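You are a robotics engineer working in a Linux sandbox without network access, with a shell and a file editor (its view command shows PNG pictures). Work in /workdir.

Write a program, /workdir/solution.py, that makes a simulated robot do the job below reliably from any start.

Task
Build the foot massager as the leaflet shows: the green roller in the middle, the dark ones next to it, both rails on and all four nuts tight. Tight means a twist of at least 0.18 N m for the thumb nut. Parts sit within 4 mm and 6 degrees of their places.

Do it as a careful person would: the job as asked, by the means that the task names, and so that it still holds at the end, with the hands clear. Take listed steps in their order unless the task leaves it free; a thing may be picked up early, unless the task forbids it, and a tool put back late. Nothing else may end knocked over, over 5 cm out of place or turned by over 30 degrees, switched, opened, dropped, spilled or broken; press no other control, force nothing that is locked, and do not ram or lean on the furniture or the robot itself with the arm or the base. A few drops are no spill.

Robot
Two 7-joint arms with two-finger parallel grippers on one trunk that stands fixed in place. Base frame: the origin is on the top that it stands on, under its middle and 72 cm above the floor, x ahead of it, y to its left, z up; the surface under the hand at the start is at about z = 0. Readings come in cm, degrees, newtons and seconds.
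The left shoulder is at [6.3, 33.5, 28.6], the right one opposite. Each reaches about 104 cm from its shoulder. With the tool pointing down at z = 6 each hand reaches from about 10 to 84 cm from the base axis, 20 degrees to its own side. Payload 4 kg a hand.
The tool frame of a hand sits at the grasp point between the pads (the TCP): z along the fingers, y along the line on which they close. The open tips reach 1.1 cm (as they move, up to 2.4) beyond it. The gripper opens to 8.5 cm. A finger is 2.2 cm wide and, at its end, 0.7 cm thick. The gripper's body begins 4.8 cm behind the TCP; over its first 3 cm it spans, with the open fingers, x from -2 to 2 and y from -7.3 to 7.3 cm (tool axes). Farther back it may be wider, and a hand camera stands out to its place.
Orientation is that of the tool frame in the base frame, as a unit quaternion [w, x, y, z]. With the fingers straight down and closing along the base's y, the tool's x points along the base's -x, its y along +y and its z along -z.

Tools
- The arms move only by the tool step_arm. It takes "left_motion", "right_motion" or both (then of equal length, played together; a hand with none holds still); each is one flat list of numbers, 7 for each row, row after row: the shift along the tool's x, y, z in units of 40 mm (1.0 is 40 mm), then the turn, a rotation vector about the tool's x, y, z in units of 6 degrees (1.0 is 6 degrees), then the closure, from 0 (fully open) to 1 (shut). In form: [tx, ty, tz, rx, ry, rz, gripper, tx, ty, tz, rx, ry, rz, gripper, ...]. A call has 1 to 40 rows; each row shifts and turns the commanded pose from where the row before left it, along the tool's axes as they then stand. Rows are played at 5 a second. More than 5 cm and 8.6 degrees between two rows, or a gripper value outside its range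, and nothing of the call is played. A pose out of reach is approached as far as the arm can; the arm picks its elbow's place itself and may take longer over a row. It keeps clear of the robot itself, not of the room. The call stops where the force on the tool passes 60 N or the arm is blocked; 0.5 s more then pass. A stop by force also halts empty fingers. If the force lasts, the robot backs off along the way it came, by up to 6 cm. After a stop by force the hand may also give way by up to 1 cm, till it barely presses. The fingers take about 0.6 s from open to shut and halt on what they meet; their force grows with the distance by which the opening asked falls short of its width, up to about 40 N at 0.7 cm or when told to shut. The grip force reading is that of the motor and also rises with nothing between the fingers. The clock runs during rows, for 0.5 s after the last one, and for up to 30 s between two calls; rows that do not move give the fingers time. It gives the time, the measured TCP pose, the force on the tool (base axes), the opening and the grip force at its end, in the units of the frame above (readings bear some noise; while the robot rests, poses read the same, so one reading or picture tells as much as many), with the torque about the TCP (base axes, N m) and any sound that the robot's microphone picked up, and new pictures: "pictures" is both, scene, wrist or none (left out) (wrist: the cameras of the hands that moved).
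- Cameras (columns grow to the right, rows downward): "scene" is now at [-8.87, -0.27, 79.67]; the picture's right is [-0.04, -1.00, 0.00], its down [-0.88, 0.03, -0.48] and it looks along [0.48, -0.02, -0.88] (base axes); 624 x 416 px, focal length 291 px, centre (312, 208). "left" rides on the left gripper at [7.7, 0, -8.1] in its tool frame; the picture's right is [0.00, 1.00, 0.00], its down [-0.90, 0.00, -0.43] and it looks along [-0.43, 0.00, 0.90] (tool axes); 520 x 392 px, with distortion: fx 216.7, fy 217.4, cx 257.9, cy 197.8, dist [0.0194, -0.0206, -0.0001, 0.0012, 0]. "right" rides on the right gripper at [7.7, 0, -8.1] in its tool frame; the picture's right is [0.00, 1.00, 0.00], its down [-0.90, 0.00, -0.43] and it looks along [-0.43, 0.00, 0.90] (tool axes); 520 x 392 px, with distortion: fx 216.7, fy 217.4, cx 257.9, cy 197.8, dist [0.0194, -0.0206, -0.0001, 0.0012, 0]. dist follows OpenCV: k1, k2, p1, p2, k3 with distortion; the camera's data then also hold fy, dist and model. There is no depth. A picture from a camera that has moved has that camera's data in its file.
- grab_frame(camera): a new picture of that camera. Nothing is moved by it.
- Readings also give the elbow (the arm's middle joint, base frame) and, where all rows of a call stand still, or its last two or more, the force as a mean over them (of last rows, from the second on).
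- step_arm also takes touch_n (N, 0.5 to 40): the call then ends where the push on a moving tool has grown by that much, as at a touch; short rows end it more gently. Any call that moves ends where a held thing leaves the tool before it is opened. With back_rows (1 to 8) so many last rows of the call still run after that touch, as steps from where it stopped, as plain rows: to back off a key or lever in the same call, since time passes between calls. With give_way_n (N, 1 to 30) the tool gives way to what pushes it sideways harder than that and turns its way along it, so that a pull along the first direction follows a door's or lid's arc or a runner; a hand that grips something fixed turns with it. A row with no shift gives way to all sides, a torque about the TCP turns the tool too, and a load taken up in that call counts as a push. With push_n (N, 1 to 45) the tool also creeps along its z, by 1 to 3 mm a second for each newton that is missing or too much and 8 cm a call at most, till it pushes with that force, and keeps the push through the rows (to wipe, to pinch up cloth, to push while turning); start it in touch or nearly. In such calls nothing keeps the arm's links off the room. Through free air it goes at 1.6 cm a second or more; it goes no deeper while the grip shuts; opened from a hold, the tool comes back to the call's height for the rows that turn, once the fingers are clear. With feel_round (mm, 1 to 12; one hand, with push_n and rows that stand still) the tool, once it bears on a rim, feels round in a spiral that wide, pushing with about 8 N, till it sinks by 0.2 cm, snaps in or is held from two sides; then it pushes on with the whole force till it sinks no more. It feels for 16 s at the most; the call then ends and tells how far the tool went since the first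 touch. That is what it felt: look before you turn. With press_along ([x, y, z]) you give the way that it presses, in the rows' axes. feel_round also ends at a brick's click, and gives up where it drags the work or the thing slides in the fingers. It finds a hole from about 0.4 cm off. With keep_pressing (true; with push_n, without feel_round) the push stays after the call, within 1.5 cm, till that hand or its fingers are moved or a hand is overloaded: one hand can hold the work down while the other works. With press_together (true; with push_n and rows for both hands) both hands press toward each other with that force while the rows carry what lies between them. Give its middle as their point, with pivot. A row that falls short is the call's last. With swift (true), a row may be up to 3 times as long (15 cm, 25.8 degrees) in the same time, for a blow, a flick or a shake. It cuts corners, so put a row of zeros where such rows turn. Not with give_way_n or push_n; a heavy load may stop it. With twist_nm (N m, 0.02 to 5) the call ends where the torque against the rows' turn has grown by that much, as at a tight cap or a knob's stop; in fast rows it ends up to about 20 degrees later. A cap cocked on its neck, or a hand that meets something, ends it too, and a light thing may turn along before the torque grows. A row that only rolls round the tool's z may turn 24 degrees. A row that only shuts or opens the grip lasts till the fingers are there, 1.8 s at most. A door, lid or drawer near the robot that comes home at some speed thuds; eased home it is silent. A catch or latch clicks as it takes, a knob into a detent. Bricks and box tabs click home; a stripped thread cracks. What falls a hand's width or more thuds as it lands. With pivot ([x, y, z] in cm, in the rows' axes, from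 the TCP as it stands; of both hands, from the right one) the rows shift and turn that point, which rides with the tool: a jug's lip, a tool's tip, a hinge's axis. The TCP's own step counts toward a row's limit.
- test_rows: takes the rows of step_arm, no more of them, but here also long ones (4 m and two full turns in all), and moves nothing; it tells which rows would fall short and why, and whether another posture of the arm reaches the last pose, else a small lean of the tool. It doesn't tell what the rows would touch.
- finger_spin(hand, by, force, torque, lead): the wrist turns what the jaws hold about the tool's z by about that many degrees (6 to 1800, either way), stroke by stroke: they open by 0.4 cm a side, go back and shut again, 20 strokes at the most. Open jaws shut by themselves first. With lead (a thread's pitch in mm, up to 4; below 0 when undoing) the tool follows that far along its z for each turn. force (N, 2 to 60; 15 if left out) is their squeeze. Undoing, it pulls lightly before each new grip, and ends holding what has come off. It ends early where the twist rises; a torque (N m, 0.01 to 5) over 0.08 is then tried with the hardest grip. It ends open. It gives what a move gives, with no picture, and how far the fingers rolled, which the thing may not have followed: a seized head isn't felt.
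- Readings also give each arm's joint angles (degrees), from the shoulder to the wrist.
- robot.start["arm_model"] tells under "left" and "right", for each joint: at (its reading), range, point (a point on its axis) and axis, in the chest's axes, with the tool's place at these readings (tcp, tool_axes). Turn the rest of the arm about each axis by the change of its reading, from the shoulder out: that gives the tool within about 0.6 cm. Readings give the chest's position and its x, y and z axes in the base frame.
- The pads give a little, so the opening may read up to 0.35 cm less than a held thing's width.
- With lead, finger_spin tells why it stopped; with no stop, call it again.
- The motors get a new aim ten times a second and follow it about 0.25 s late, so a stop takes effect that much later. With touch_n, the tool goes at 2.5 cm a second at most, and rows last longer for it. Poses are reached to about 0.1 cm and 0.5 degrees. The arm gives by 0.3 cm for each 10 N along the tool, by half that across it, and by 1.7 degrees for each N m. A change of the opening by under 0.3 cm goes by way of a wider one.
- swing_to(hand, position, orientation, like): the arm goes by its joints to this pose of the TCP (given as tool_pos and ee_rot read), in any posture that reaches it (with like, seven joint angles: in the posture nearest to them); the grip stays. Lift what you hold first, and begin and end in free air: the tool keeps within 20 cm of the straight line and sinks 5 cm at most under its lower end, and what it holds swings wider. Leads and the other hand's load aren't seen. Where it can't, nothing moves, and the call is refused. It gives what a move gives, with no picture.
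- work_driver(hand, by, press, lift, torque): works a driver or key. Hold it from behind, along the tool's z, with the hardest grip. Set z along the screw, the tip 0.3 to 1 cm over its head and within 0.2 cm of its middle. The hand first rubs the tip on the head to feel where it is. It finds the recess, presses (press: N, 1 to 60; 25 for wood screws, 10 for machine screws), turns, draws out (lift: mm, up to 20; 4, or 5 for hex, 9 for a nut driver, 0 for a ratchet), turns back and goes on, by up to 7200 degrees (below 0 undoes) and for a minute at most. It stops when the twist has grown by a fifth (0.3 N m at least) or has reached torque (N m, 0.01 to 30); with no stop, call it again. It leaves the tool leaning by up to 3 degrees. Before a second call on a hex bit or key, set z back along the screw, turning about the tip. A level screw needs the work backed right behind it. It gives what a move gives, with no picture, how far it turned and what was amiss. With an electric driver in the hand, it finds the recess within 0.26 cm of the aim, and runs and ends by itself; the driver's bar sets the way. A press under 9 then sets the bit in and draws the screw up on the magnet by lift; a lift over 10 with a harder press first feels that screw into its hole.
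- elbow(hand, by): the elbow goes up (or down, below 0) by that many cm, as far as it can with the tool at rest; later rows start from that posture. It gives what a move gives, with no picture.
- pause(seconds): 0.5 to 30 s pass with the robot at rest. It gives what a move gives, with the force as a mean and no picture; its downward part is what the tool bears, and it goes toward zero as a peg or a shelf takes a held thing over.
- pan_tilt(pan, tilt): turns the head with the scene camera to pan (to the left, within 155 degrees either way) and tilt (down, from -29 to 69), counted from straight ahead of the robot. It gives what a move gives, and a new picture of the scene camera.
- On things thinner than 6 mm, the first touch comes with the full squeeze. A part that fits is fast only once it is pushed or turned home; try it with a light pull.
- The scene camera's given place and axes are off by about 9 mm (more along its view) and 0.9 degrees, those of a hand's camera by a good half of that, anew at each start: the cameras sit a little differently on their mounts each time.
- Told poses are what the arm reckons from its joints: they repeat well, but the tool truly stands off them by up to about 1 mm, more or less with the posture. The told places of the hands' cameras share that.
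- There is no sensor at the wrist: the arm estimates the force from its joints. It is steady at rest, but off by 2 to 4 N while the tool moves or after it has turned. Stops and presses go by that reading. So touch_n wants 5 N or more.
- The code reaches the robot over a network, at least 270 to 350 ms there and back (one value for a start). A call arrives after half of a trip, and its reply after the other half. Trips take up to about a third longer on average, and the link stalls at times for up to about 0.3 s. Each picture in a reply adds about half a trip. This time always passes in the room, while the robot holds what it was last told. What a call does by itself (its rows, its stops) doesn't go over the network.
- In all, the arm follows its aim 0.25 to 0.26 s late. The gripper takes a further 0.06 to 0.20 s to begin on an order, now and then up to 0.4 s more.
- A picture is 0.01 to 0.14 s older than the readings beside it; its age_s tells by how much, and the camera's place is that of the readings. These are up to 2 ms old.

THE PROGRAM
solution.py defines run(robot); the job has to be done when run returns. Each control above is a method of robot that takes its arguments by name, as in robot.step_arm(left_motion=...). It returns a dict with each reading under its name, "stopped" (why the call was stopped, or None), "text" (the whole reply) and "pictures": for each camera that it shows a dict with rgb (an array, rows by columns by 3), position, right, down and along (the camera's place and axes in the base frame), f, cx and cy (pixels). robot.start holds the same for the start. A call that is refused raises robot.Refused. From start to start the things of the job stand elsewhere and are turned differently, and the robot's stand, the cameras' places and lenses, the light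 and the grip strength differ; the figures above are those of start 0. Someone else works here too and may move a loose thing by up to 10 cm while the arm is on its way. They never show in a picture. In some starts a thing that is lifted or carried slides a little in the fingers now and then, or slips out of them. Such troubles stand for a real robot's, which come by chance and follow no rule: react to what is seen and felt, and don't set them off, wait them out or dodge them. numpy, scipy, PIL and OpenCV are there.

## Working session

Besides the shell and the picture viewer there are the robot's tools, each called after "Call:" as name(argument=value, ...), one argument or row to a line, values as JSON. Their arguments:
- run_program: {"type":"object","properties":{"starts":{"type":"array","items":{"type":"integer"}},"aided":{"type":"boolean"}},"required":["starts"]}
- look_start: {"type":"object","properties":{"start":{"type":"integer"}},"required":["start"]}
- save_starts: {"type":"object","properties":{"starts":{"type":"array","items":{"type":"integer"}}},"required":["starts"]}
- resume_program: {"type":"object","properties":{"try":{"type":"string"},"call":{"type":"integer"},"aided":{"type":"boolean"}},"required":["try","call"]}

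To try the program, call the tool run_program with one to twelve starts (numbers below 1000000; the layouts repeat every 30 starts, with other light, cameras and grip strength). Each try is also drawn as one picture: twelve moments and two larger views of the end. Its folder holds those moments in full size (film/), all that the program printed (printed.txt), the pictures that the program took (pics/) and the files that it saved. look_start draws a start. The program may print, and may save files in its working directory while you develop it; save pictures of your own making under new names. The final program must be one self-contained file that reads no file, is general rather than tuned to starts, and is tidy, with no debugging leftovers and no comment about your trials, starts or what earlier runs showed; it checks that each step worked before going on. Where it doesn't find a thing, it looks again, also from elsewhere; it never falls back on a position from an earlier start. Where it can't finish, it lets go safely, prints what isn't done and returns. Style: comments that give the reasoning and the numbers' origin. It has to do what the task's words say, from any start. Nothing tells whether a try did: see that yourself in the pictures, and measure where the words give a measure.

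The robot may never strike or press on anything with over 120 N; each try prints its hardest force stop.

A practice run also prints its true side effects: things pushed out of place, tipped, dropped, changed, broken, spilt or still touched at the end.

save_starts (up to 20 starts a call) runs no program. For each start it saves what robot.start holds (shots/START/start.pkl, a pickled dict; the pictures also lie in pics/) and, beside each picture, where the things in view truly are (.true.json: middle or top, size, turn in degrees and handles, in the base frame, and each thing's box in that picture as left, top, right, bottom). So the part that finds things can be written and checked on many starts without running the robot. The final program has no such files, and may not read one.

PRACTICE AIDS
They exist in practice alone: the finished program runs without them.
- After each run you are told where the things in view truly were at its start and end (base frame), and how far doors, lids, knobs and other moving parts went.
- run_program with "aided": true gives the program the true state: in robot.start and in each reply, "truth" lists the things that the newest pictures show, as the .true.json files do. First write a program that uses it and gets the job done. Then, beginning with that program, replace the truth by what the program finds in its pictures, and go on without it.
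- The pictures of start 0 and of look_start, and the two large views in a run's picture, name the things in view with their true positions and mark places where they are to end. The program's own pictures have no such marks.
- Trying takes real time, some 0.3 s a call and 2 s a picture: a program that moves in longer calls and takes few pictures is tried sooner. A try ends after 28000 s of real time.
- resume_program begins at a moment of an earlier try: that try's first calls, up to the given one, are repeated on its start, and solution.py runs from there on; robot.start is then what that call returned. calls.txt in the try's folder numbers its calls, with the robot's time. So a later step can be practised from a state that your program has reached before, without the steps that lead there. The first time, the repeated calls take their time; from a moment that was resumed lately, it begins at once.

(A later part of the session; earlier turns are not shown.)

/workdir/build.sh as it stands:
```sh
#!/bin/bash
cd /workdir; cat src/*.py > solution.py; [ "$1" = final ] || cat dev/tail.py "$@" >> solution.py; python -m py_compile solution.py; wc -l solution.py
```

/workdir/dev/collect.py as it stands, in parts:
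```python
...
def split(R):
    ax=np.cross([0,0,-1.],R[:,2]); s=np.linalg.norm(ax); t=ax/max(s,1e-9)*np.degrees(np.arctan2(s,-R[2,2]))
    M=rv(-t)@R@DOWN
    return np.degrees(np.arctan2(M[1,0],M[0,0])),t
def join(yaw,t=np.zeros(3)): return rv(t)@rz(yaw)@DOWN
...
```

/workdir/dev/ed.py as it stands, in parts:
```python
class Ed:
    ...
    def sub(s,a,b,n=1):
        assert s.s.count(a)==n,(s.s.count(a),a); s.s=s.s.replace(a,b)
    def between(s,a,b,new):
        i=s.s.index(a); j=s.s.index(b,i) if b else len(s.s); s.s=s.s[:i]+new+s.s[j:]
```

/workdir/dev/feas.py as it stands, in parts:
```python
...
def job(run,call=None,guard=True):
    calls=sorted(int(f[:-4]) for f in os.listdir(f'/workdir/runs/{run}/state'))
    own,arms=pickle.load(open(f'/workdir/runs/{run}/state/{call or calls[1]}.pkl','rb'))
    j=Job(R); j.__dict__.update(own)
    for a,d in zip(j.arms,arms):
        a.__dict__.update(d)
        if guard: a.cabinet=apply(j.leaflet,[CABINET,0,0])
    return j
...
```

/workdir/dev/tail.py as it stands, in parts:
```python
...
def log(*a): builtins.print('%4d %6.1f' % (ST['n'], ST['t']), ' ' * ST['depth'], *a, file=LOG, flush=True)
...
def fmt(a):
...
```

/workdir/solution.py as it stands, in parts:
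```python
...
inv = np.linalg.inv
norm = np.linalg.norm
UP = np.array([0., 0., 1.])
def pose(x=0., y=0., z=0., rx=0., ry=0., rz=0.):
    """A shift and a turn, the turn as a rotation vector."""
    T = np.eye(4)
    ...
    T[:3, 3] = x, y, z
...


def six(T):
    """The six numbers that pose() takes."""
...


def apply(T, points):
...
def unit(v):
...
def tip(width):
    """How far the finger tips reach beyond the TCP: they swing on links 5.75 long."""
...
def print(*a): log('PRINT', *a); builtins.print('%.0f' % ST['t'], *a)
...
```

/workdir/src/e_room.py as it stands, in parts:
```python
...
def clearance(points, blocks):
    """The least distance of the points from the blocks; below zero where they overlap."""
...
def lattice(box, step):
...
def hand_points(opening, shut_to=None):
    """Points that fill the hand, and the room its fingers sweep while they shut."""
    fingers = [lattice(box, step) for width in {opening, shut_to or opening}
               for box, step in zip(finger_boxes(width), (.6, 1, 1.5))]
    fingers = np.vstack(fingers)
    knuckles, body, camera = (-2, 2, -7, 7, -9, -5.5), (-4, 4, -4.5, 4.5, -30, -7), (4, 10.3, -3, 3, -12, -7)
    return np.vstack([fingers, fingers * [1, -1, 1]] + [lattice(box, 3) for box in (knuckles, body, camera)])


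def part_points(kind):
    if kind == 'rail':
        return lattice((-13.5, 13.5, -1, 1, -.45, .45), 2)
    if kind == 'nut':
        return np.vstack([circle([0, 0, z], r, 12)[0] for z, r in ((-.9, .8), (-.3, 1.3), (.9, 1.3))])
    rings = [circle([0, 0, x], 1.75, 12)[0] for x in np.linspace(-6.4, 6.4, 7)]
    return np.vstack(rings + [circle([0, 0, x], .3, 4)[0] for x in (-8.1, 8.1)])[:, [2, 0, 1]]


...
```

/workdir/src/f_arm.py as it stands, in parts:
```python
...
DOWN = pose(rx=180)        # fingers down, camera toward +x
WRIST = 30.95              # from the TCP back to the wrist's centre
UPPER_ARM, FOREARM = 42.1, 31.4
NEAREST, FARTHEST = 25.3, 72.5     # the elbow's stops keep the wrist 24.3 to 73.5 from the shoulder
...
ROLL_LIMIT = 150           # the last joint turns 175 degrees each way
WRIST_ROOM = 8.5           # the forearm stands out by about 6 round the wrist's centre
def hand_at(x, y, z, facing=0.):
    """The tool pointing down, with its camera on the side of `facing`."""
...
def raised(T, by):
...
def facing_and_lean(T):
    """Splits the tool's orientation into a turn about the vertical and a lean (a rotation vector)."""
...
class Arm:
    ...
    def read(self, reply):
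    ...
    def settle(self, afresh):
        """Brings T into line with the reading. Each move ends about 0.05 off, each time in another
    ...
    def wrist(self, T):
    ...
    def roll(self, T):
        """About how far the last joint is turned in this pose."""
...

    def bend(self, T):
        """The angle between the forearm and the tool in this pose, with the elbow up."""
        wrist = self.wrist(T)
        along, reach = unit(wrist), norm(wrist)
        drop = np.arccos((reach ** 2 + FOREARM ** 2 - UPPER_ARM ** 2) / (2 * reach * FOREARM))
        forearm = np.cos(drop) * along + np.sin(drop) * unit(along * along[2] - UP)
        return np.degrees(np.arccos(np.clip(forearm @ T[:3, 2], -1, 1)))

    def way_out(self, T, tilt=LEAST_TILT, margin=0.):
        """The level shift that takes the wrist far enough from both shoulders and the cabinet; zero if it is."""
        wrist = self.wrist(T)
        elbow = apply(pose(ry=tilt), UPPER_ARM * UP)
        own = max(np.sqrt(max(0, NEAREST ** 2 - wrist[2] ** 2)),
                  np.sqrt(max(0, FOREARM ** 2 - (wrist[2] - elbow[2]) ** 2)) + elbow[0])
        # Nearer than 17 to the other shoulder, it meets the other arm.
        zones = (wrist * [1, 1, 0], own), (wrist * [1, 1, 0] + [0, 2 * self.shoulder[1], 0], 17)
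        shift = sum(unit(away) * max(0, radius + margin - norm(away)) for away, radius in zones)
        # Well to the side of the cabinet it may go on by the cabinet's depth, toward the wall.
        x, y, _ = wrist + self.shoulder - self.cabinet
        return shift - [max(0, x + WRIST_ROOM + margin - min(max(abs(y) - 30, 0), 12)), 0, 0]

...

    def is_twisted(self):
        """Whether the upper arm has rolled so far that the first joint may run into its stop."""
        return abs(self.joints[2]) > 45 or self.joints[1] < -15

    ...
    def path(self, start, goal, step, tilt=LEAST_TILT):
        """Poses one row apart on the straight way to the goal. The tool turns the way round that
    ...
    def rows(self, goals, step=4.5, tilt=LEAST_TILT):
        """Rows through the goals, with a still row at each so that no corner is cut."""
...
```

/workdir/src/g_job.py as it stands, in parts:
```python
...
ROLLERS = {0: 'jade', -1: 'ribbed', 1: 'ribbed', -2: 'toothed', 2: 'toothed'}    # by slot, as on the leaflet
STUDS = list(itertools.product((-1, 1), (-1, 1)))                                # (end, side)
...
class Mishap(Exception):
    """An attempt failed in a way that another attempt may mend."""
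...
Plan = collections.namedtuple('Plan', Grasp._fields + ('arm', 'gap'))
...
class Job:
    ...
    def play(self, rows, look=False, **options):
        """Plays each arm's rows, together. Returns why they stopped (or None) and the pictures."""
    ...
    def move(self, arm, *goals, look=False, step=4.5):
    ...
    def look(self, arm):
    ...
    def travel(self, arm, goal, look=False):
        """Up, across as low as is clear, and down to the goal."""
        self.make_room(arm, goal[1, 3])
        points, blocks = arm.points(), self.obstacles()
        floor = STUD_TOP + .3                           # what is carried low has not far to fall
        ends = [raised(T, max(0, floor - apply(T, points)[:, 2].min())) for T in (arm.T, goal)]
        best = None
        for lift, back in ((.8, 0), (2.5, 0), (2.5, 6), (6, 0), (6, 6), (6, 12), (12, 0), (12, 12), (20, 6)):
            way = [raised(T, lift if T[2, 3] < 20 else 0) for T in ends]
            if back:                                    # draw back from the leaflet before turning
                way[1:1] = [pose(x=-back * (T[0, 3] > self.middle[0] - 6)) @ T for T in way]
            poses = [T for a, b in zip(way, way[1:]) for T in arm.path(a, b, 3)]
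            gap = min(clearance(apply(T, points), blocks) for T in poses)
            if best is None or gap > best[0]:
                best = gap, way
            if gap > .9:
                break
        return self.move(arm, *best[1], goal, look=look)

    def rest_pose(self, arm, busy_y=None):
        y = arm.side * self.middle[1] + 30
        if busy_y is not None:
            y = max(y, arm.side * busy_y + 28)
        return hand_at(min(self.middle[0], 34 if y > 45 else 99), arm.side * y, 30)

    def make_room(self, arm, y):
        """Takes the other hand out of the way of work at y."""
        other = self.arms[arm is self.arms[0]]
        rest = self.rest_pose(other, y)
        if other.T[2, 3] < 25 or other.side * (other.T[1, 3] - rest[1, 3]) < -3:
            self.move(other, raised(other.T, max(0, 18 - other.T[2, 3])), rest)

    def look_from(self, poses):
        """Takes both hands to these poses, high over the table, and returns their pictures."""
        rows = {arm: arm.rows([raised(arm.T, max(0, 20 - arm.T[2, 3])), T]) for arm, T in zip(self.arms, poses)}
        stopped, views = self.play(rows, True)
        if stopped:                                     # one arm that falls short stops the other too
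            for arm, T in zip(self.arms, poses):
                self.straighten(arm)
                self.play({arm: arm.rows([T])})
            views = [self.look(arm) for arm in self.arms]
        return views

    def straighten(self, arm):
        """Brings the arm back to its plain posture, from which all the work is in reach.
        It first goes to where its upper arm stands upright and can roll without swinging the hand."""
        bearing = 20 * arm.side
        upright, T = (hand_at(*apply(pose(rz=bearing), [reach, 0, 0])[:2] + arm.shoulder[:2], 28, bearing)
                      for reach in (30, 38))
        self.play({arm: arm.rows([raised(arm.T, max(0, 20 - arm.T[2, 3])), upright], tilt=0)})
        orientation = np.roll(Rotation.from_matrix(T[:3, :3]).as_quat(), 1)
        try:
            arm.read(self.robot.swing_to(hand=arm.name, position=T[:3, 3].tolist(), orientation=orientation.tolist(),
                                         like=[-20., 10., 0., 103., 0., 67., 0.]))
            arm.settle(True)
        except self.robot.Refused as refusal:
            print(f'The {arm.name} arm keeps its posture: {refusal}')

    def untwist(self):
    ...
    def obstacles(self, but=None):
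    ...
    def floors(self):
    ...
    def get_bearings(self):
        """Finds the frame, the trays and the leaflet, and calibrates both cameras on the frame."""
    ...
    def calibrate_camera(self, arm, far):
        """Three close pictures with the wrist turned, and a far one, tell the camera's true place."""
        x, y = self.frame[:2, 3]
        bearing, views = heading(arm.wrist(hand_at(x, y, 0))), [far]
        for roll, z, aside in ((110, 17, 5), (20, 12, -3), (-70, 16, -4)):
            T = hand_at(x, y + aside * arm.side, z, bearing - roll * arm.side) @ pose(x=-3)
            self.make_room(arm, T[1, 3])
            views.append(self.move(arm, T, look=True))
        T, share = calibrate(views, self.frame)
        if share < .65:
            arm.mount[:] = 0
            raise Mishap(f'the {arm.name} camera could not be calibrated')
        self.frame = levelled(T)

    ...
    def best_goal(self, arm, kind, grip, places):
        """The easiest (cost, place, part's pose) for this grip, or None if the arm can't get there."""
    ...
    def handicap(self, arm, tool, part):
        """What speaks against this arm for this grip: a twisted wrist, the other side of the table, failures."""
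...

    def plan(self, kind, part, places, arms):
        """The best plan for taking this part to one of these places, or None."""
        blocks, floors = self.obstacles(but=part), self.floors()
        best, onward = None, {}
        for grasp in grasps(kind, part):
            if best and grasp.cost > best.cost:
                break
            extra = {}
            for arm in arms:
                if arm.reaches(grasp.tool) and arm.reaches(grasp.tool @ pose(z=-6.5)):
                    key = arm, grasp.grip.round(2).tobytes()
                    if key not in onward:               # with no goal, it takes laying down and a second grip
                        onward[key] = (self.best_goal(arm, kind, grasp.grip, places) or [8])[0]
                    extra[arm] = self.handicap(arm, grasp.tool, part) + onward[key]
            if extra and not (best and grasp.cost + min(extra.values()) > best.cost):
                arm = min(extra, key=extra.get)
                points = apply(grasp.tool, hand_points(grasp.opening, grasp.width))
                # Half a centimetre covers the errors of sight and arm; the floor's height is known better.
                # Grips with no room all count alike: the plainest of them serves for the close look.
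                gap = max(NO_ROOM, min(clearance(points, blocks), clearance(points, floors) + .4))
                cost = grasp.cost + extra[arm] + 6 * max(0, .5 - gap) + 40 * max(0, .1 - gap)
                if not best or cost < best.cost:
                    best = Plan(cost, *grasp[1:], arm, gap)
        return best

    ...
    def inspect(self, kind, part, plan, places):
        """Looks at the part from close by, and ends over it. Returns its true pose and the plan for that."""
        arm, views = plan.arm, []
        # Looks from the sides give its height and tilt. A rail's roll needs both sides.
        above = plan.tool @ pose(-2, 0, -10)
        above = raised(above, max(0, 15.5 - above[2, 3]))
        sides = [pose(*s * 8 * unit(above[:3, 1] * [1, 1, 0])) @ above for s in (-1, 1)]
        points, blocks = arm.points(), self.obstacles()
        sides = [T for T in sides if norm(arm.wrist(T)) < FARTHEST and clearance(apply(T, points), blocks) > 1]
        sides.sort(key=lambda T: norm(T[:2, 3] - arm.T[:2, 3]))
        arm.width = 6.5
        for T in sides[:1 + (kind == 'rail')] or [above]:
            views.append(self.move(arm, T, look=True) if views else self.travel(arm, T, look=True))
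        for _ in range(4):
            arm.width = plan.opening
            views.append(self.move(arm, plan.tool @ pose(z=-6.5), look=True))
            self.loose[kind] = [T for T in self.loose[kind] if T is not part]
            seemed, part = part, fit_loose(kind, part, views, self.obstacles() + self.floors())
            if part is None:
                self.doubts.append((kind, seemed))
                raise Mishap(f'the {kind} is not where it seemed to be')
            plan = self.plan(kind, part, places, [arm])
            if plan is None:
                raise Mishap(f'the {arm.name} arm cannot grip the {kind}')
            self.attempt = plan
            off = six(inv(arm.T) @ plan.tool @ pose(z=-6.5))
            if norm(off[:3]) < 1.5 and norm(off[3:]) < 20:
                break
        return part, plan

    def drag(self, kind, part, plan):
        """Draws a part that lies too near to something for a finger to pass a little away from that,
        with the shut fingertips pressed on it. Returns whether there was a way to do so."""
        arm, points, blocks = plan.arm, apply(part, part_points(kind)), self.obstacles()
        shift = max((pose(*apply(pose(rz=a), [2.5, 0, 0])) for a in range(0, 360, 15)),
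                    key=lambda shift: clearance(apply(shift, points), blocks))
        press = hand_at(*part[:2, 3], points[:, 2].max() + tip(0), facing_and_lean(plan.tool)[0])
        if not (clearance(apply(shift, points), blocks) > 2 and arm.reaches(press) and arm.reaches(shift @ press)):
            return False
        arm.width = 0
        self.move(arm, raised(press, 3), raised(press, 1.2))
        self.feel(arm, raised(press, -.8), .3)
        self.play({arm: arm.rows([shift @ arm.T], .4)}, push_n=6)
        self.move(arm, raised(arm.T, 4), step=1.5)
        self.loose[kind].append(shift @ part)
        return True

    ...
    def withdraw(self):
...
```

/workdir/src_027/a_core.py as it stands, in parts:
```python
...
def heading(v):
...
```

```bash
cd /workdir && python dev/fk.py 028_start139 250 258; python dev/fk.py 025_start147 353 358; grep -n "elbow" dev/*.py | head; cat > dev/exp_elbow.py <<'E'

def experiment(robot):
    j = Job(robot); j.get_bearings(); L, Rr = j.arms
    def show(tag, arm, r=None): log(tag, fmt(arm.measured), arm.joints, r and r[arm.name + '_elbow'], r and r['text'][-160:].replace('\n', ' | '))
    for arm, x, y in ((L, 38, 0), (L, 36, 20), (Rr, 25, 18), (Rr, 35, -30), (L, 20, -5)):
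        for k, facing in enumerate((-130, 110, -100)):
            T = hand_at(x, y, 14, heading(arm.wrist(hand_at(x, y, 14))) + facing)
            try: j.travel(arm, T)
            except Mishap as m: log(m)
            show('at', arm); t = ST['t']
            r = robot.elbow(hand=arm.name, by=40); arm.read(r); arm.settle(True); show('elbow %.1fs' % (ST['t'] - t), arm, r)
        j.withdraw(); j.untwist()
E
./build.sh dev/exp_elbow.py
```

```text
250 step_ r tcp [22.2 -6.2  9.4] wrist [23.4 -6.7 40.4] elbow [ 14.9 -20.   67.6] [57.5, 22.0, 1.4, 127.9, -5.3, 30.8, -72.4] (3.64, [-1.9, 0.7, -1.3]) None
251 step_ r tcp [22.3 -6.3 13.4] wrist [23.5 -6.7 44.4] elbow [ 12.8 -23.2  68.9] [57.8, 16.4, 2.0, 124.9, -4.3, 39.3, -73.4] (3.64, [-0.5, -0.9, -2.6]) None
252 step_ r tcp [ 42.  -30.4  30. ] wrist [ 42.1 -30.4  61. ] elbow [ 12.  -31.4  70.2] [20.0, 8.2, 18.7, 99.2, -2.7, 73.2, -0.9] (3.64, [-1.7, 0.3, -0.9]) None
253 step_ l tcp [45.  24.5 15.5] wrist [40.3 42.2 40.5] elbow [22.5 41.2 66.4] [-24.8, 26.2, -12.8, 120.5, -47.4, 43.6, 126.2] (6.47, [-1.8, 0.4, 0.9]) None
254 step_ l tcp [38.3 18.8  7.9] wrist [33.5 36.4 32.9] elbow [27.4 48.4 61.3] [-34.3, 39.4, -36.9, 137.2, -77.2, 13.6, 156.5] (4.09, [0.3, -0.4, 0.6]) None
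255 step_ l tcp [37.6 20.4  6.9] wrist [31.7 42.5 27.7] elbow [25.6 62.9 50.8] [-55.5, 58.8, -50.5, 138.2, -75.2, 6.3, 171.5] (4.09, [-2.0, -0.1, 1.5]) None
256 step_ l tcp [39.2 11.8  9.1] wrist [39.1  0.3 37.7] elbow [33.9 23.2 58.6] [20.6, 45.1, -38.3, 100.2, -137.8, -69.3, 25.8] (4.09, [-1.7, 0.3, -0.2]) None
257 step_ l tcp [37.9 19.   7.9] wrist [33.2 36.5 33. ] elbow [27.7 64.2 46.6] [-53.7, 65.4, -76.2, 137.2, -93.3, -27.5, 172.9] (4.09, [-1.9, -0.4, -0.6]) None
258 step_ l tcp [38.6 17.5  6. ] wrist [35.4 34.4 31.8] elbow [31.  62.4 45.4] [-48.1, 67.3, -74.0, 133.9, -94.6, -29.6, 171.4] (4.09, [-1.4, 1.1, -0.2]) None
353 step_ l tcp [41.7 39.5 29.9] wrist [41.7 39.6 60.8] elbow [12.  35.1 70.2] [-14.1, 8.7, -4.0, 98.6, 0.5, 72.8, 10.1] (3.01, [-0.7, 5.8, 0.4]) None
354 step_ r tcp [ 24.7 -11.9  15.5] wrist [ 25.5 -11.8  46.4] elbow [ 15.5 -30.7  69.5] [17.5, 13.9, -35.0, 126.7, 10.2, 43.2, 0.8] (6.47, [-2.7, 2.1, 1.4]) None
355 step_ r tcp [18.6 -6.1 10.1] wrist [19.3 -6.1 41. ] elbow [ 19.  -23.1  67.4] [39.5, 23.2, -30.5, 129.2, 19.4, 32.8, -24.5] (4.09, [-1.7, 1.7, 1.5]) None
356 step_ r tcp [10.8 -8.3  6.5] wrist [-15.1 -15.1  22. ] elbow [-30.  -23.8  48.3] [166.7, 61.5, 36.6, 138.5, 37.0, 28.0, -176.0] (4.09, [-0.2, 5.6, 1.5]) None
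357 step_ r tcp [20.3 -9.1  9.4] wrist [ 28.6 -19.5  37.3] elbow [ 26.3 -33.4  65.4] [0.9, 29.4, -39.2, 137.7, 158.9, -21.1, -129.7] (4.09, [-2.7, 2.3, 2.1]) None
358 step_ r tcp [13.2 -4.9  6.8] wrist [ -3.5 -10.5  32.2] elbow [ -9.5 -14.1  62.8] [130.8, 35.2, 24.6, 144.9, 80.9, 21.1, -62.0] (4.09, [-1.9, 1.4, 0.7]) None
dev/collect.py:56:            print(name,h,a.p,'err',q-a.p,'t',r['clock'],r['stopped'],'j',r[h+'_joint angles'],r[h+'_elbow'],'nom %.0f'%a.roll(a.p,a.R),[(k,v) for k,v in r.items() if 'reach' in k],'real %.0f'%(time.time()%10000))
dev/fk.py:21:            P=fk(h,js); print(n,name[:5],h[0],'tcp',np.array(pos),'wrist',P[5],'elbow',P[3],js,rest,st)
dev/solution_022.py:686:NEAREST, FARTHEST = 25.3, 72.5     # the elbow's stops keep the wrist 24.3 to 73.5 from the shoulder
dev/solution_022.py:687:LEAST_TILT = 8             # of the upper arm: upright, it is in line with the first joint and the elbow strays
dev/solution_022.py:740:        """The angle between the forearm and the tool in this pose, with the elbow up."""
dev/solution_022.py:750:        elbow = apply(pose(ry=tilt), UPPER_ARM * UP)
dev/solution_022.py:752:                  np.sqrt(max(0, FOREARM ** 2 - (wrist[2] - elbow[2]) ** 2)) + elbow[0])
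1765 solution.py
```

Call:
run_program(
  starts=[1],
  aided=true,
)

```text
start 1: the program ran to its end; ended at 231 s after 48 calls; force stops 0; side effects: none; picture: runs/029_start1/film.png
truly, at the start (base frame, cm): massager frame middle [28.1, -0.1, 3.5], turned -88.0 degrees; ribbed roller middle [35.0, 34.4, 2.9], turned -90.0 degrees; toothed roller middle [35.0, 28.2, 2.9], turned -90.0 degrees; ribbed roller middle [35.0, 22.0, 2.9], turned -90.0 degrees; cover rail middle [31.0, 41.5, 2.2], turned 0.0 degrees; toothed roller middle [35.0, -22.0, 2.9], turned -90.0 degrees; jade roller middle [35.0, -28.2, 2.9], turned -90.0 degrees; cover rail middle [37.6, -44.0, 1.5], turned -113.0 degrees; thumb nut middle [21.0, 23.0, 1.4], turned -90.0 degrees; thumb nut middle [21.0, 31.0, 1.4], turned -90.0 degrees; thumb nut middle [19.6, -16.8, 1.1], turned 124.0 degrees; thumb nut middle [19.9, -36.0, 1.4], turned -16.0 degrees; flat batteries drawer middle [62.7, 13.8, 30.4], slid to 0.0 (shut 0.0, open 9.0); coat buttons drawer middle [62.7, 13.8, 37.0], slid to 0.0 (shut 0.0, open 9.0); hose washers drawer middle [62.7, -4.6, 37.0], slid to 0.0 (shut 0.0, open 9.0); rubber bands drawer middle [62.7, -4.6, 30.4], slid to 0.0 (shut 0.0, open 9.0)
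truly, at the end (base frame, cm): massager frame middle [28.1, -0.1, 3.5], turned -88.0 degrees; ribbed roller middle [35.0, 34.4, 2.9], turned -90.0 degrees; toothed roller middle [35.0, 28.2, 2.9], turned -90.0 degrees; ribbed roller middle [35.0, 22.0, 2.9], turned -90.0 degrees; cover rail middle [31.0, 41.5, 2.2], turned 0.0 degrees; toothed roller middle [35.0, -22.0, 2.9], turned -90.0 degrees; jade roller middle [35.0, -28.2, 2.9], turned -90.0 degrees; cover rail middle [37.6, -44.0, 1.5], turned -113.0 degrees; thumb nut middle [21.0, 23.0, 1.4], turned -90.0 degrees; thumb nut middle [21.0, 31.0, 1.4], turned -90.0 degrees; thumb nut middle [19.6, -16.8, 1.1], turned 124.0 degrees; thumb nut middle [19.9, -36.0, 1.4], turned -16.0 degrees; flat batteries drawer middle [62.7, 13.8, 30.4], slid to 0.0 (shut 0.0, open 9.0); odds and ends drawer middle [62.7, -13.8, 30.4], slid to 0.0 (shut 0.0, open 9.0); coat buttons drawer middle [62.7, 13.8, 37.0], slid to 0.0 (shut 0.0, open 9.0); spare batteries drawer middle [62.7, -13.8, 37.0], slid to 0.0 (shut 0.0, open 9.0)
truly, parts that move: flat batteries drawer slides from 0 (shut) to 90 (open) mm: 0 at the start, 0 to 0 on the way, 0 at the end; coat buttons drawer slides from 0 (shut) to 90 (open) mm: 0 at the start, 0 to 0 on the way, 0 at the end; hose washers drawer slides from 0 (shut) to 90 (open) mm: 0 at the start, 0 to 0 on the way, 0 at the end; rubber bands drawer slides from 0 (shut) to 90 (open) mm: 0 at the start, 0 to 0 on the way, 0 at the end; spare pegs drawer slides from 0 (shut) to 90 (open) mm: 0 at the start, 0 to 0 on the way, 0 at the end; odds and ends drawer slides from 0 (shut) to 90 (open) mm: 0 at the start, 0 to 0 on the way, 0 at the end; spare batteries drawer slides from 0 (shut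) to 90 (open) mm: 0 at the start, 0 to 0 on the way, 0 at the end
```

```bash
cd /workdir && grep -E " (at|elbow [0-9.]+s) <|REFUSED|Trace|Error|stopped" runs/029_start1/log.txt | cut -c1-150; grep "CALL elbow" runs/029_start1/log.txt | head -3 | cut -c1-400
```

```text
  12   71.6  at <37.91 0.09 13.96 f-177.0 l0> [22.5, 36.0, -36.0, 97.5, 24.9, 54.7, 109.1] None None
  13   73.4  elbow 1.8s <37.91 0.11 13.92 f-177.0 l0> [34.8, 32.0, -16.2, 98.1, 10.8, 51.4, 121.6] [24.49, 20.8, 64.41] ht_elbow: [11.91, -28.78, 70.0
  14   81.7  at <37.91 0.07 13.92 f63.3 l0> [75.4, 36.4, 45.8, 99.6, -30.1, 57.1, -81.6] None None
  15   83.9  elbow 2.2s <37.91 0.07 13.95 f63.3 l0> [54.9, 30.9, 13.3, 98.8, -8.4, 51.3, -101.5] [19.0, 15.49, 64.6] ght_elbow: [11.89, -28.9, 70.0] |
  16   91.4  at <37.92 0.08 13.95 f-146.4 l0> [19.5, 37.5, -41.2, 97.6, 28.9, 55.7, 75.0] None None
  17   93.6  elbow 2.2s <37.90 0.08 13.92 f-146.4 l0> [39.7, 31.1, -8.8, 98.4, 5.8, 50.7, 95.4] [23.03, 19.6, 64.7] ht_elbow: [11.92, -28.78, 70.0] | 
  19  105.5  at <36.00 20.02 13.98 f-154.2 l0> [20.3, 17.3, -3.3, 122.1, 1.3, 41.1, 129.7] None None
  20  106.6  elbow 1.1s <36.02 20.01 14.00 f-154.2 l0> [20.3, 17.3, -3.3, 122.0, 1.3, 41.1, 129.7] [17.9, 29.21, 68.8] ight_elbow: [11.8, -28.8, 70.1]
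  21  114.9  at <36.01 19.99 13.99 f85.2 l0> [63.5, 22.2, 52.6, 123.9, -25.3, 45.0, -80.0] None None
  22  117.3  elbow 2.4s <36.02 20.00 14.00 f85.2 l0> [33.3, 16.8, 12.7, 123.0, -5.9, 40.6, -102.0] [16.62, 26.69, 68.8] ight_elbow: [11.8, -28.8, 70.1
  23  124.8  at <36.02 19.99 13.95 f-124.3 l0> [-5.6, 21.5, -37.0, 121.5, 19.2, 42.8, 80.5] None None
  24  126.3  elbow 1.5s <36.02 19.99 13.97 f-124.3 l0> [4.3, 19.0, -23.9, 121.8, 11.8, 41.4, 88.3] [19.51, 32.6, 68.41] ight_elbow: [11.8, -28.8, 70.1
  27  138.6  at <25.06 18.04 14.06 f-60.0 l0> [88.8, 43.1, 34.8, 80.9, -25.7, 63.7, -109.9] None None
  28  140.4  elbow 1.8s <25.07 18.07 14.11 f-60.0 l0> [77.9, 40.4, 14.7, 80.3, -10.8, 60.4, -121.2] [12.28, -6.4, 60.51] ed as far as the arm can: row
  29  148.8  at <25.07 18.05 14.09 f-179.8 l0> [46.5, 48.3, -44.5, 78.4, 34.7, 67.2, 85.5] None None
  30  151.0  elbow 2.2s <25.09 18.06 14.16 f-179.8 l0> [63.1, 41.1, -11.3, 79.0, 8.6, 60.9, 104.3] [18.9, -8.68, 60.4] ed as far as the arm can: row 1
  31  158.5  at <25.09 18.05 13.83 f-30.1 l0> [91.4, 44.6, 40.3, 81.1, -30.2, 65.0, -76.6] None None
  32  160.7  elbow 2.2s <25.14 18.04 13.86 f-30.1 l0> [73.1, 40.3, 6.8, 80.0, -5.1, 59.8, -95.5] [14.42, -7.0, 60.61] ed as far as the arm can: row 1 
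  34  170.4  at <35.01 -30.00 13.93 f-122.9 l0> [36.2, 14.8, 37.0, 129.2, -13.9, 39.9, -112.3] None None
  35  171.6  elbow 1.2s <35.00 -29.99 13.92 f-122.9 l0> [36.2, 14.8, 37.0, 129.3, -13.9, 39.8, -112.3] [15.39, -26.98, 69.2] ed as far as the arm can:
  36  179.7  at <35.04 -29.97 13.92 f116.5 l1> [-4.5, 13.6, -12.1, 128.5, 4.7, 37.8, 105.6] None None
  37  180.9  elbow 1.2s <35.03 -29.98 13.91 f116.5 l1> [-4.5, 13.6, -12.1, 128.5, 4.7, 37.8, 105.6] [15.7, -34.31, 69.47] ed as far as the arm can: ro
  38  188.4  at <35.00 -29.99 13.86 f-92.8 l0> [30.0, 14.1, 28.9, 129.1, -10.4, 39.2, -86.5] None None
  39  189.6  elbow 1.2s <35.01 -29.98 13.89 f-92.8 l0> [30.0, 14.1, 28.9, 129.1, -10.4, 39.2, -86.5] [15.4, -28.29, 69.32] ed as far as the arm can: r
  42  202.9  at <19.99 -5.02 13.85 f159.7 l0> [37.0, 34.3, -48.1, 107.4, 31.8, 52.9, 100.1] None None
  43  205.0  elbow 2.1s <20.02 -5.02 13.84 f159.7 l0> [56.0, 26.8, -18.7, 108.1, 11.4, 46.9, 119.6] [17.0, 17.69, 66.2] ht_elbow: [12.09, -31.6, 70.19
  44  213.1  at <20.00 -5.05 14.14 f39.5 l1> [100.3, 29.0, 43.0, 110.0, -25.0, 50.4, -84.2] None None
  45  215.1  elbow 2.0s <20.02 -5.05 14.14 f39.5 l1> [83.1, 25.1, 18.0, 109.3, -9.9, 46.7, -99.4] [8.71, 15.2, 66.6] ht_elbow: [12.01, -31.61, 70.2] |
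  46  222.7  at <20.03 -5.03 13.88 f-170.2 l0> [42.7, 30.7, -38.0, 107.8, 24.0, 49.6, 77.7] None None
  47  224.7  elbow 2.0s <20.02 -5.01 13.87 f-170.2 l0> [61.5, 25.8, -10.7, 108.5, 6.0, 46.2, 95.0] [15.21, 17.29, 66.5] ht_elbow: [12.1, -31.61, 70.19
  13   73.4  CALL elbow {'hand': 'left', 'by': 40} None {'left hand out of reach, approached as far as the arm can': 'row 1'} [37.91, 0.11, 13.92] [34.8, 32.0, -16.2, 98.1, 10.8, 51.4, 121.6] 8.51
  15   83.9  CALL elbow {'hand': 'left', 'by': 40} None {'left hand out of reach, approached as far as the arm can': 'row 1'} [37.91, 0.07, 13.95] [54.9, 30.9, 13.3, 98.8, -8.4, 51.3, -101.5] 8.51
  17   93.6  CALL elbow {'hand': 'left', 'by': 40} None {'left hand out of reach, approached as far as the arm can': 'row 1'} [37.9, 0.08, 13.92] [39.7, 31.1, -8.8, 98.4, 5.8, 50.7, 95.4] 8.51
```

```bash
cd /workdir && python - <<'E'
import sys; sys.path.insert(0,'dev')
from ed import Ed
with Ed('src/f_arm.py') as e:
    e.between("    def bend(self, T):","    def way_out(", '''    def wrist_allows(self, T, slack=0):
        """Whether the arm, with the elbow up, gets its wrist to this pose. The wrist bends by 117 degrees
        at most. When it is straight, or bent far to the side, its two rolls whirl and it may flip over."""
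        wrist = self.wrist(T)
        along, reach = unit(wrist), norm(wrist)
        if reach > FARTHEST:
            return False
        drop = np.arccos(np.clip((reach ** 2 + FOREARM ** 2 - UPPER_ARM ** 2) / (2 * reach * FOREARM), -1, 1))
        a, b = T[:3, 2] @ along, T[:3, 2] @ unit(along * along[2] - UP)
        ahead, under = a * np.cos(drop) + b * np.sin(drop), b * np.cos(drop) - a * np.sin(drop)    # of the forearm
        bend, aside = np.degrees(np.arccos(np.clip([ahead, under / np.sqrt(1.001 - ahead ** 2)], -1, 1)))
        return 10 - slack / 2 < bend < 106 + slack and aside < 55 + slack

''')
    e.between('''        """The level shift that takes the wrist far enough''',"        wrist = self.wrist(T)\n        elbow",
      '''        """The level shift that takes the wrist clear of the robot and the cabinet; zero if it is."""\n''')
    e.between("        # Well to the side of the cabinet","    def is_twisted(", '''        # It stays ahead of the head's pole. Well to the side of the cabinet it may go on by the cabinet's depth.
        x, y, _ = wrist + self.shoulder
        front = self.cabinet[0] - WRIST_ROOM + min(max(abs(y - self.cabinet[1]) - 30, 0), 12)
        return shift + [min(max(x, 10 + margin), front - margin) - x, 0, 0]

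    def reaches(self, T):
        return self.wrist_allows(T) and not self.way_out(T, margin=.4).any() and abs(self.roll(T)) < ROLL_LIMIT

    def overhead(self):
        """The plumb pose straight up from where the tool is, well over the work."""
        return hand_at(*self.T[:2, 3], max(20, self.T[2, 3]), facing_and_lean(self.T)[0])

''')
with Ed('src/e_room.py') as e:
    e.between("    knuckles, body, camera =","\n\ndef part_points", '''    knuckles, body, camera = (-2, 2, -7, 7, -9, -5.5), (-5.5, 4, -5, 5, -15, -7), (4, 10.3, -3, 3, -15, -7)
    bulk = [lattice(box, 2) for box in (knuckles, body, camera)] + [lattice((-5.5, 4, -5, 5, -30, -18), 4)]
    return np.vstack([fingers, fingers * [1, -1, 1]] + bulk)
''')
with Ed('src/g_job.py') as e:
    e.sub("""        self.make_room(arm, goal[1, 3])
        points, blocks = arm.points(), self.obstacles()
""","""        self.make_room(arm, goal)
        points, blocks = arm.points(), self.obstacles() + self.floors()
""")
    e.sub("""            gap = min(clearance(apply(T, points), blocks) for T in poses)
""","""            gap = min(clearance(apply(T, points), blocks) for T in poses)
            if not all(arm.wrist_allows(T, 10) for T in poses):        # a last resort
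                gap = min(gap, .3)
""")
    e.sub("""        return self.move(arm, *best[1], goal, look=look)
""","""        view = self.move(arm, *best[1], goal, look=look)
        return self.look(arm) if self.lift_elbow(arm) and look else view

    def lift_elbow(self, arm):
        \"\"\"Lifts an elbow that has strayed to the side, as it does when the wrist turns far. Returns whether it had.\"\"\"
        strayed = abs(arm.joints[2]) > 35 and arm.joints[1] > 25
        if strayed:
            arm.read(self.robot.elbow(hand=arm.name, by=40))
            arm.settle(True)
        return strayed
""")
    e.between("    def make_room(self, arm, y):","    def look_from(", '''    def make_room(self, arm, goal):
        """Takes the other hand out of the way of this one's hand and wrist."""
        other = self.arms[arm is self.arms[0]]
        rest = self.rest_pose(other, max(apply(goal, [[0, 0, 0], [0, 0, -WRIST]])[:, 1] * other.side))
        if other.T[2, 3] < 25 or other.side * (other.T[1, 3] - rest[1, 3]) < -3:
            self.move(other, other.overhead(), rest)

''')
    e.between("    def rest_pose(self, arm, busy_y=None):","        return hand_at(min(self.middle[0]", '''    def rest_pose(self, arm, busy=-99):
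        """Where a hand waits while the other one comes as far as `busy` to its side."""
        y = max(arm.side * self.middle[1] + 30, busy + 28)
''')
    e.sub("arm.rows([raised(arm.T, max(0, 20 - arm.T[2, 3])), T])","arm.rows([arm.overhead(), T])")
    e.sub("""        self.play({arm: arm.rows([raised(arm.T, max(0, 20 - arm.T[2, 3])), upright], tilt=0)})
""","""        self.lift_elbow(arm)
        self.play({arm: arm.rows([arm.overhead(), upright], tilt=0)})
        if arm.T[2, 3] < 19 or arm.T[0, 3] > arm.cabinet[0] - 15:
            raise Mishap(f'the {arm.name} arm has no room to swing')
""")
    e.sub("            self.make_room(arm, T[1, 3])\n","            self.make_room(arm, T)\n")
    e.sub('''    def plan(self, kind, part, places, arms):
        """The best plan for taking this part to one of these places, or None."""
''','''    def plan(self, kind, part, places, arms, turn_cost=0):
        """The best plan for taking this part to one of these places, or None.
        `turn_cost` is for each radian that the hand would have to turn from where it is."""
''')
    e.sub("""                    extra[arm] = self.handicap(arm, grasp.tool, part) + onward[key]
""","""                    turn = np.arccos(np.clip(((arm.T * grasp.tool)[:3, :3].sum() - 1) / 2, -1, 1))
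                    extra[arm] = self.handicap(arm, grasp.tool, part) + onward[key] + turn_cost * turn
""")
    e.sub("""                if not best or cost < best.cost:
                    best = Plan(""","""                if (not best or cost < best.cost) and clearance(points - 6.5 * grasp.tool[:3, 2], blocks) > .5:
                    best = Plan(""")
    e.sub("""        sides = [T for T in sides if norm(arm.wrist(T)) < FARTHEST and clearance(apply(T, points), blocks) > 1]
""","""        sides = [T for T in sides if arm.wrist_allows(T, 8) and clearance(apply(T, points), blocks) > 1]
""")
    e.sub("""        for T in sides[:1 + (kind == 'rail')] or [above]:
""","""        for T in sides[:1 + (kind == 'rail')] or [raised(plan.tool @ pose(z=-6.5), 4)]:
""")
    e.sub("""            views.append(self.move(arm, plan.tool @ pose(z=-6.5), look=True))
""","""            go = self.move if norm(six(inv(arm.T) @ plan.tool)[3:]) < 20 else self.travel
            views.append(go(arm, plan.tool @ pose(z=-6.5), look=True))
""")
    e.sub("            plan = self.plan(kind, part, places, [arm])\n","            plan = self.plan(kind, part, places, [arm], turn_cost=.7)\n")
    e.sub("""        self.move(arm, raised(press, 3), raised(press, 1.2))
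""","""        self.travel(arm, raised(press, 1.2))
""")
E
grep -n "make_room\|rest_pose\|\.bend(" src/*.py; ./build.sh; awk 'length>120' solution.py | head -3 | cut -c1-150; cat > dev/feas2.py <<'E'
exec(open('/workdir/dev/feas.py').read().split("if __name__")[0])
import re
for d in sorted(glob.glob('/workdir/runs/027_*')+glob.glob('/workdir/runs/022_*')):
    run=d.split('/')[-1]; j=job(run); lost=[]
    for pitch in (0,-18,18,-30,30,-42,42):
        grip=pose(ry=pitch)@DOWN@pose(z=.3-tip(2.55))
        for k in (0,1):
            n=sum(not j.best_goal(j.arms[k],'nut',grip,[stud]) for stud in STUDS)
            if n: lost.append(f'{pitch}{"LR"[k]}x{n}')
    out=[]; t=time.time()
    for kind,known in j.loose.items():
        places={'nut':STUDS,'rail':[1,-1]}.get(kind) or [s for s,n in ROLLERS.items() if n==kind]
        for T in known:
            b=j.plan(kind,T,places,j.arms); out.append(f'{kind[:2]} '+('NONE' if not b else f'{b.cost:.1f}/{b.gap:.1f}'))
    print(run,' '.join(lost),'|',', '.join(out),'%.0fs'%(time.time()-t),flush=True)
E
timeout 560 python dev/feas2.py
```

```text
src/g_job.py:126:        self.make_room(arm, goal)
src/g_job.py:154:    def rest_pose(self, arm, busy=-99):
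src/g_job.py:159:    def make_room(self, arm, goal):
src/g_job.py:162:        rest = self.rest_pose(other, max(apply(goal, [[0, 0, 0], [0, 0, -WRIST]])[:, 1] * other.side))
src/g_job.py:296:            self.make_room(arm, T)
src/g_job.py:843:        self.look_from([self.rest_pose(arm) for arm in self.arms])
1778 solution.py
LOG = open('log.txt', 'w'); JOINTS = open('joints.txt', 'w'); ST = {'t': 0, 'n': 0, 'truth': None, 'depth': 0}; VIEWS = []; T0 = time.time()
    if isinstance(a, Plan): return '%.1f %s %s grip%s w%.1f gap%.2f' % (a.cost, a.arm.name, fmt(a.tool), six(a.grip @ inv(DOWN)).round(1), a.opening, 
        if extra or not enter: log(name, '' if enter else fmt([x for x in (a[:3] if brief else a) if not isinstance(x, np.ndarray)]), '->', fmt(r), ex
022_start100 -42Lx1 42Lx1 | ja 1.2/0.7, ri 1.0/0.9, ri 1.0/0.7, to 0.8/0.7, to 1.0/0.7, ra 1.3/1.8, ra 1.1/0.7, nu 3.2/0.7, nu 2.2/1.0, nu 2.6/1.0, nu 4.6/0.6 5s
022_start104  | ja 1.6/0.8, ri 0.8/0.8, ri 0.8/0.8, to 1.0/0.8, to 0.6/0.8, ra 1.2/0.9, ra 1.7/1.2, nu 3.1/0.7, nu 2.6/1.0, nu 1.3/0.5, nu 2.6/1.0 6s
022_start108  | ja 1.1/0.8, ri 0.9/0.8, ri 1.1/0.6, to 0.9/0.8, to 0.8/0.6, ra 1.7/0.5, ra 2.6/0.5, nu 2.5/0.6, nu 3.1/0.3, nu 3.2/0.7 8s
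022_start110  | ja 1.1/0.7, ri 1.0/0.9, ri 1.9/0.5, to 0.9/0.9, to 0.9/0.7, ra 1.3/0.6, ra 2.6/1.2, nu 1.9/0.5, nu 3.4/0.7, nu 2.4/0.9, nu 4.7/0.6 7s
022_start111  | ja 1.1/0.7, ri 1.0/0.9, ri 1.9/0.6, to 0.8/0.9, to 0.9/0.7, ra 1.9/0.6, ra 3.2/0.3, nu 2.3/0.4, nu 2.5/0.9, nu 4.6/0.5 7s
022_start113  | ja 0.8/0.8, ri 1.1/0.8, ri 1.3/0.8, to 1.1/0.8, to 0.5/0.8, ra 3.1/0.3, ra 1.3/1.0, nu 2.5/0.6, nu 4.5/0.1, nu 3.3/0.9 9s
022_start115  | ja 2.0/0.6, ri 1.0/0.9, ri 1.1/0.6, to 0.9/0.8, to 1.5/0.5, ra 1.0/0.7, nu 2.8/0.5, nu 3.9/0.4, nu 4.7/0.6 7s
022_start116  | ja 1.1/0.8, ri 0.9/0.8, ri 1.0/0.7, to 0.9/0.7, to 0.8/0.8, ra 1.1/1.3, ra 1.4/0.8, nu 3.2/0.7, nu 4.4/0.2, nu 3.3/0.7 8s
022_start92 0Rx1 -42Lx1 42Lx1 | ja 2.4/0.6, ri 1.4/0.5, ri 1.3/0.8, to 0.5/0.6, to 1.2/0.8, ra 1.5/1.2, nu 2.9/0.7, nu 2.0/0.5, nu 1.1/0.8 5s
022_start95 0Lx1 -42Rx1 42Rx1 | ja 1.5/0.8, ri 0.8/0.8, ri 1.2/0.5, to 0.5/0.8, to 1.3/0.8, ra 4.2/0.9, ra 1.9/0.5, nu 3.7/0.6, nu 4.2/0.4, nu 2.8/0.6 6s
022_start98 -42Lx1 42Lx1 | ja 1.2/1.0, ri 1.1/0.8, ri 1.2/0.6, to 1.0/0.8, to 6.9/0.1, ra 1.1/0.7, ra 0.9/0.6, nu 3.2/0.9, nu 1.6/0.9, nu 3.9/0.5, nu 2.9/0.9 21s
022_start99  | ja 1.1/0.7, ri 1.0/0.8, ri 1.9/0.6, to 0.8/0.8, to 0.9/0.7, ra 1.2/0.5, ra 1.8/0.4, nu 2.4/0.8, nu 4.1/0.5, nu 1.6/0.4, nu 4.6/0.6 6s
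027_start181 -42Rx1 42Rx1 | ja 1.1/0.7, ri 1.0/0.9, ri 1.3/0.6, to 0.9/0.8, to 0.9/0.7, ra 2.2/0.5, ra 1.0/0.7, nu 4.9/0.5, nu 2.4/0.9, nu 4.7/0.7 5s
027_start183 -42Rx1 42Rx1 | ja 1.1/0.7, ri 1.0/0.9, ri 1.2/0.6, to 0.9/0.8, to 0.9/0.7, ra 1.2/0.9, ra 2.2/0.6, nu 2.9/0.7, nu 2.4/0.8, nu 4.8/0.6 6s
027_start184  | ja 1.1/1.7, ri 1.1/0.9, ri 1.2/0.7, to 0.9/0.7, to 0.8/1.1, ra 2.8/0.3, ra 1.1/0.7, nu 4.7/0.6, nu 3.9/0.7, nu 4.8/0.5, nu 2.6/1.8 6s
027_start191 -42Rx1 42Rx1 | ri 1.2/0.8, ri 1.5/0.5, to 1.1/0.8, to 0.7/1.1, ra 1.2/1.1, ra 0.9/0.7, nu 4.3/0.4, nu 2.3/0.9, nu 4.7/0.6, nu 3.1/0.7 6s
027_start195 -42Lx1 | ri 0.9/0.9, ri 0.9/0.8, to 0.6/0.8, to 1.0/1.0, ra 1.3/0.7, ra 3.2/0.7, nu 2.7/1.0, nu 4.6/0.5, nu 5.6/0.5, nu 3.9/0.7 7s
027_start197  | ja 1.2/1.4, ri 1.0/0.8, ri 1.9/0.6, to 0.9/0.8, to 2.4/0.4, ra 1.3/1.2, ra 1.1/0.6, nu 2.4/0.9, nu 4.7/0.5, nu 3.4/0.9 8s
027_start199  | ja 1.6/1.4, ri 0.8/0.8, ri 0.9/0.7, to 0.7/0.7, to 1.0/0.7, ra 8.3/0.1, ra 1.1/0.8, nu 5.1/0.2, nu 3.1/0.7, nu 2.4/0.6 10s
027_start202 -42Rx1 42Rx1 | ja 1.2/0.8, ri 0.9/0.8, ri 0.9/0.8, to 0.7/0.8, to 0.9/0.8, ra 11.9/-0.1, ra 0.9/0.7, nu 2.6/1.0, nu 3.0/0.5 5s
027_start204  | ja 1.0/0.7, ri 1.0/0.9, ri 1.1/0.7, to 0.9/0.7, to 0.8/0.7, ra 2.7/0.2, ra 1.0/0.6, nu 2.2/0.8, nu 2.6/0.9, nu 3.1/0.8, nu 4.8/0.6 6s
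027_start207 0Lx1 -42Rx1 42Rx1 | ja 1.5/0.7, ri 0.9/0.8, ri 1.1/0.6, to 0.6/0.8, to 1.3/0.7, ra 5.7/0.2, ra 2.5/0.7, nu 1.3/0.8, nu 4.4/1.0, nu 2.7/0.8 9s
027_start208  | ja 1.2/2.6, ri 1.0/0.8, ri 1.1/0.7, to 0.9/0.7, to 6.3/0.1, ra 2.9/0.8, ra 1.1/0.7, nu 2.4/0.9, nu 4.6/0.6, nu 3.4/0.5 19s
027_start209 -42Rx1 42Rx1 | ja 1.2/0.7, ri 1.0/0.9, ri 0.9/0.7, to 0.7/0.8, to 1.0/0.7, ra 5.0/0.2, ra 2.4/0.5, nu 3.2/0.8, nu 2.1/0.8, nu 4.0/0.6 5s
```

```bash
cd /workdir; ls; cat build.sh; wc -l src/*.py; ls runs | tail -30
```

```text
__pycache__
build.sh
dev
layouts.txt
pics
runs
shots
solution.py
src
src_019
src_022
src_027
start0
v
#!/bin/bash
cd /workdir; cat src/*.py > solution.py; [ "$1" = final ] || cat dev/tail.py "$@" >> solution.py; python -m py_compile solution.py; wc -l solution.py
   77 src/a_core.py
  142 src/b_shapes.py
  189 src/c_view.py
  198 src/d_search.py
   91 src/e_room.py
  138 src/f_arm.py
  854 src/g_job.py
 1689 total
023_start144
023_start69
023_start74
024_start131
025_start129
025_start130
025_start147
025_start153
025_start161
025_start169
026_start147
027_start181
027_start183
027_start184
027_start191
027_start195
027_start197
027_start199
027_start202
027_start204
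027_start207
027_start208
027_start209
028_start121
028_start123
028_start131
028_start139
028_start181
028_start197
029_start1
```

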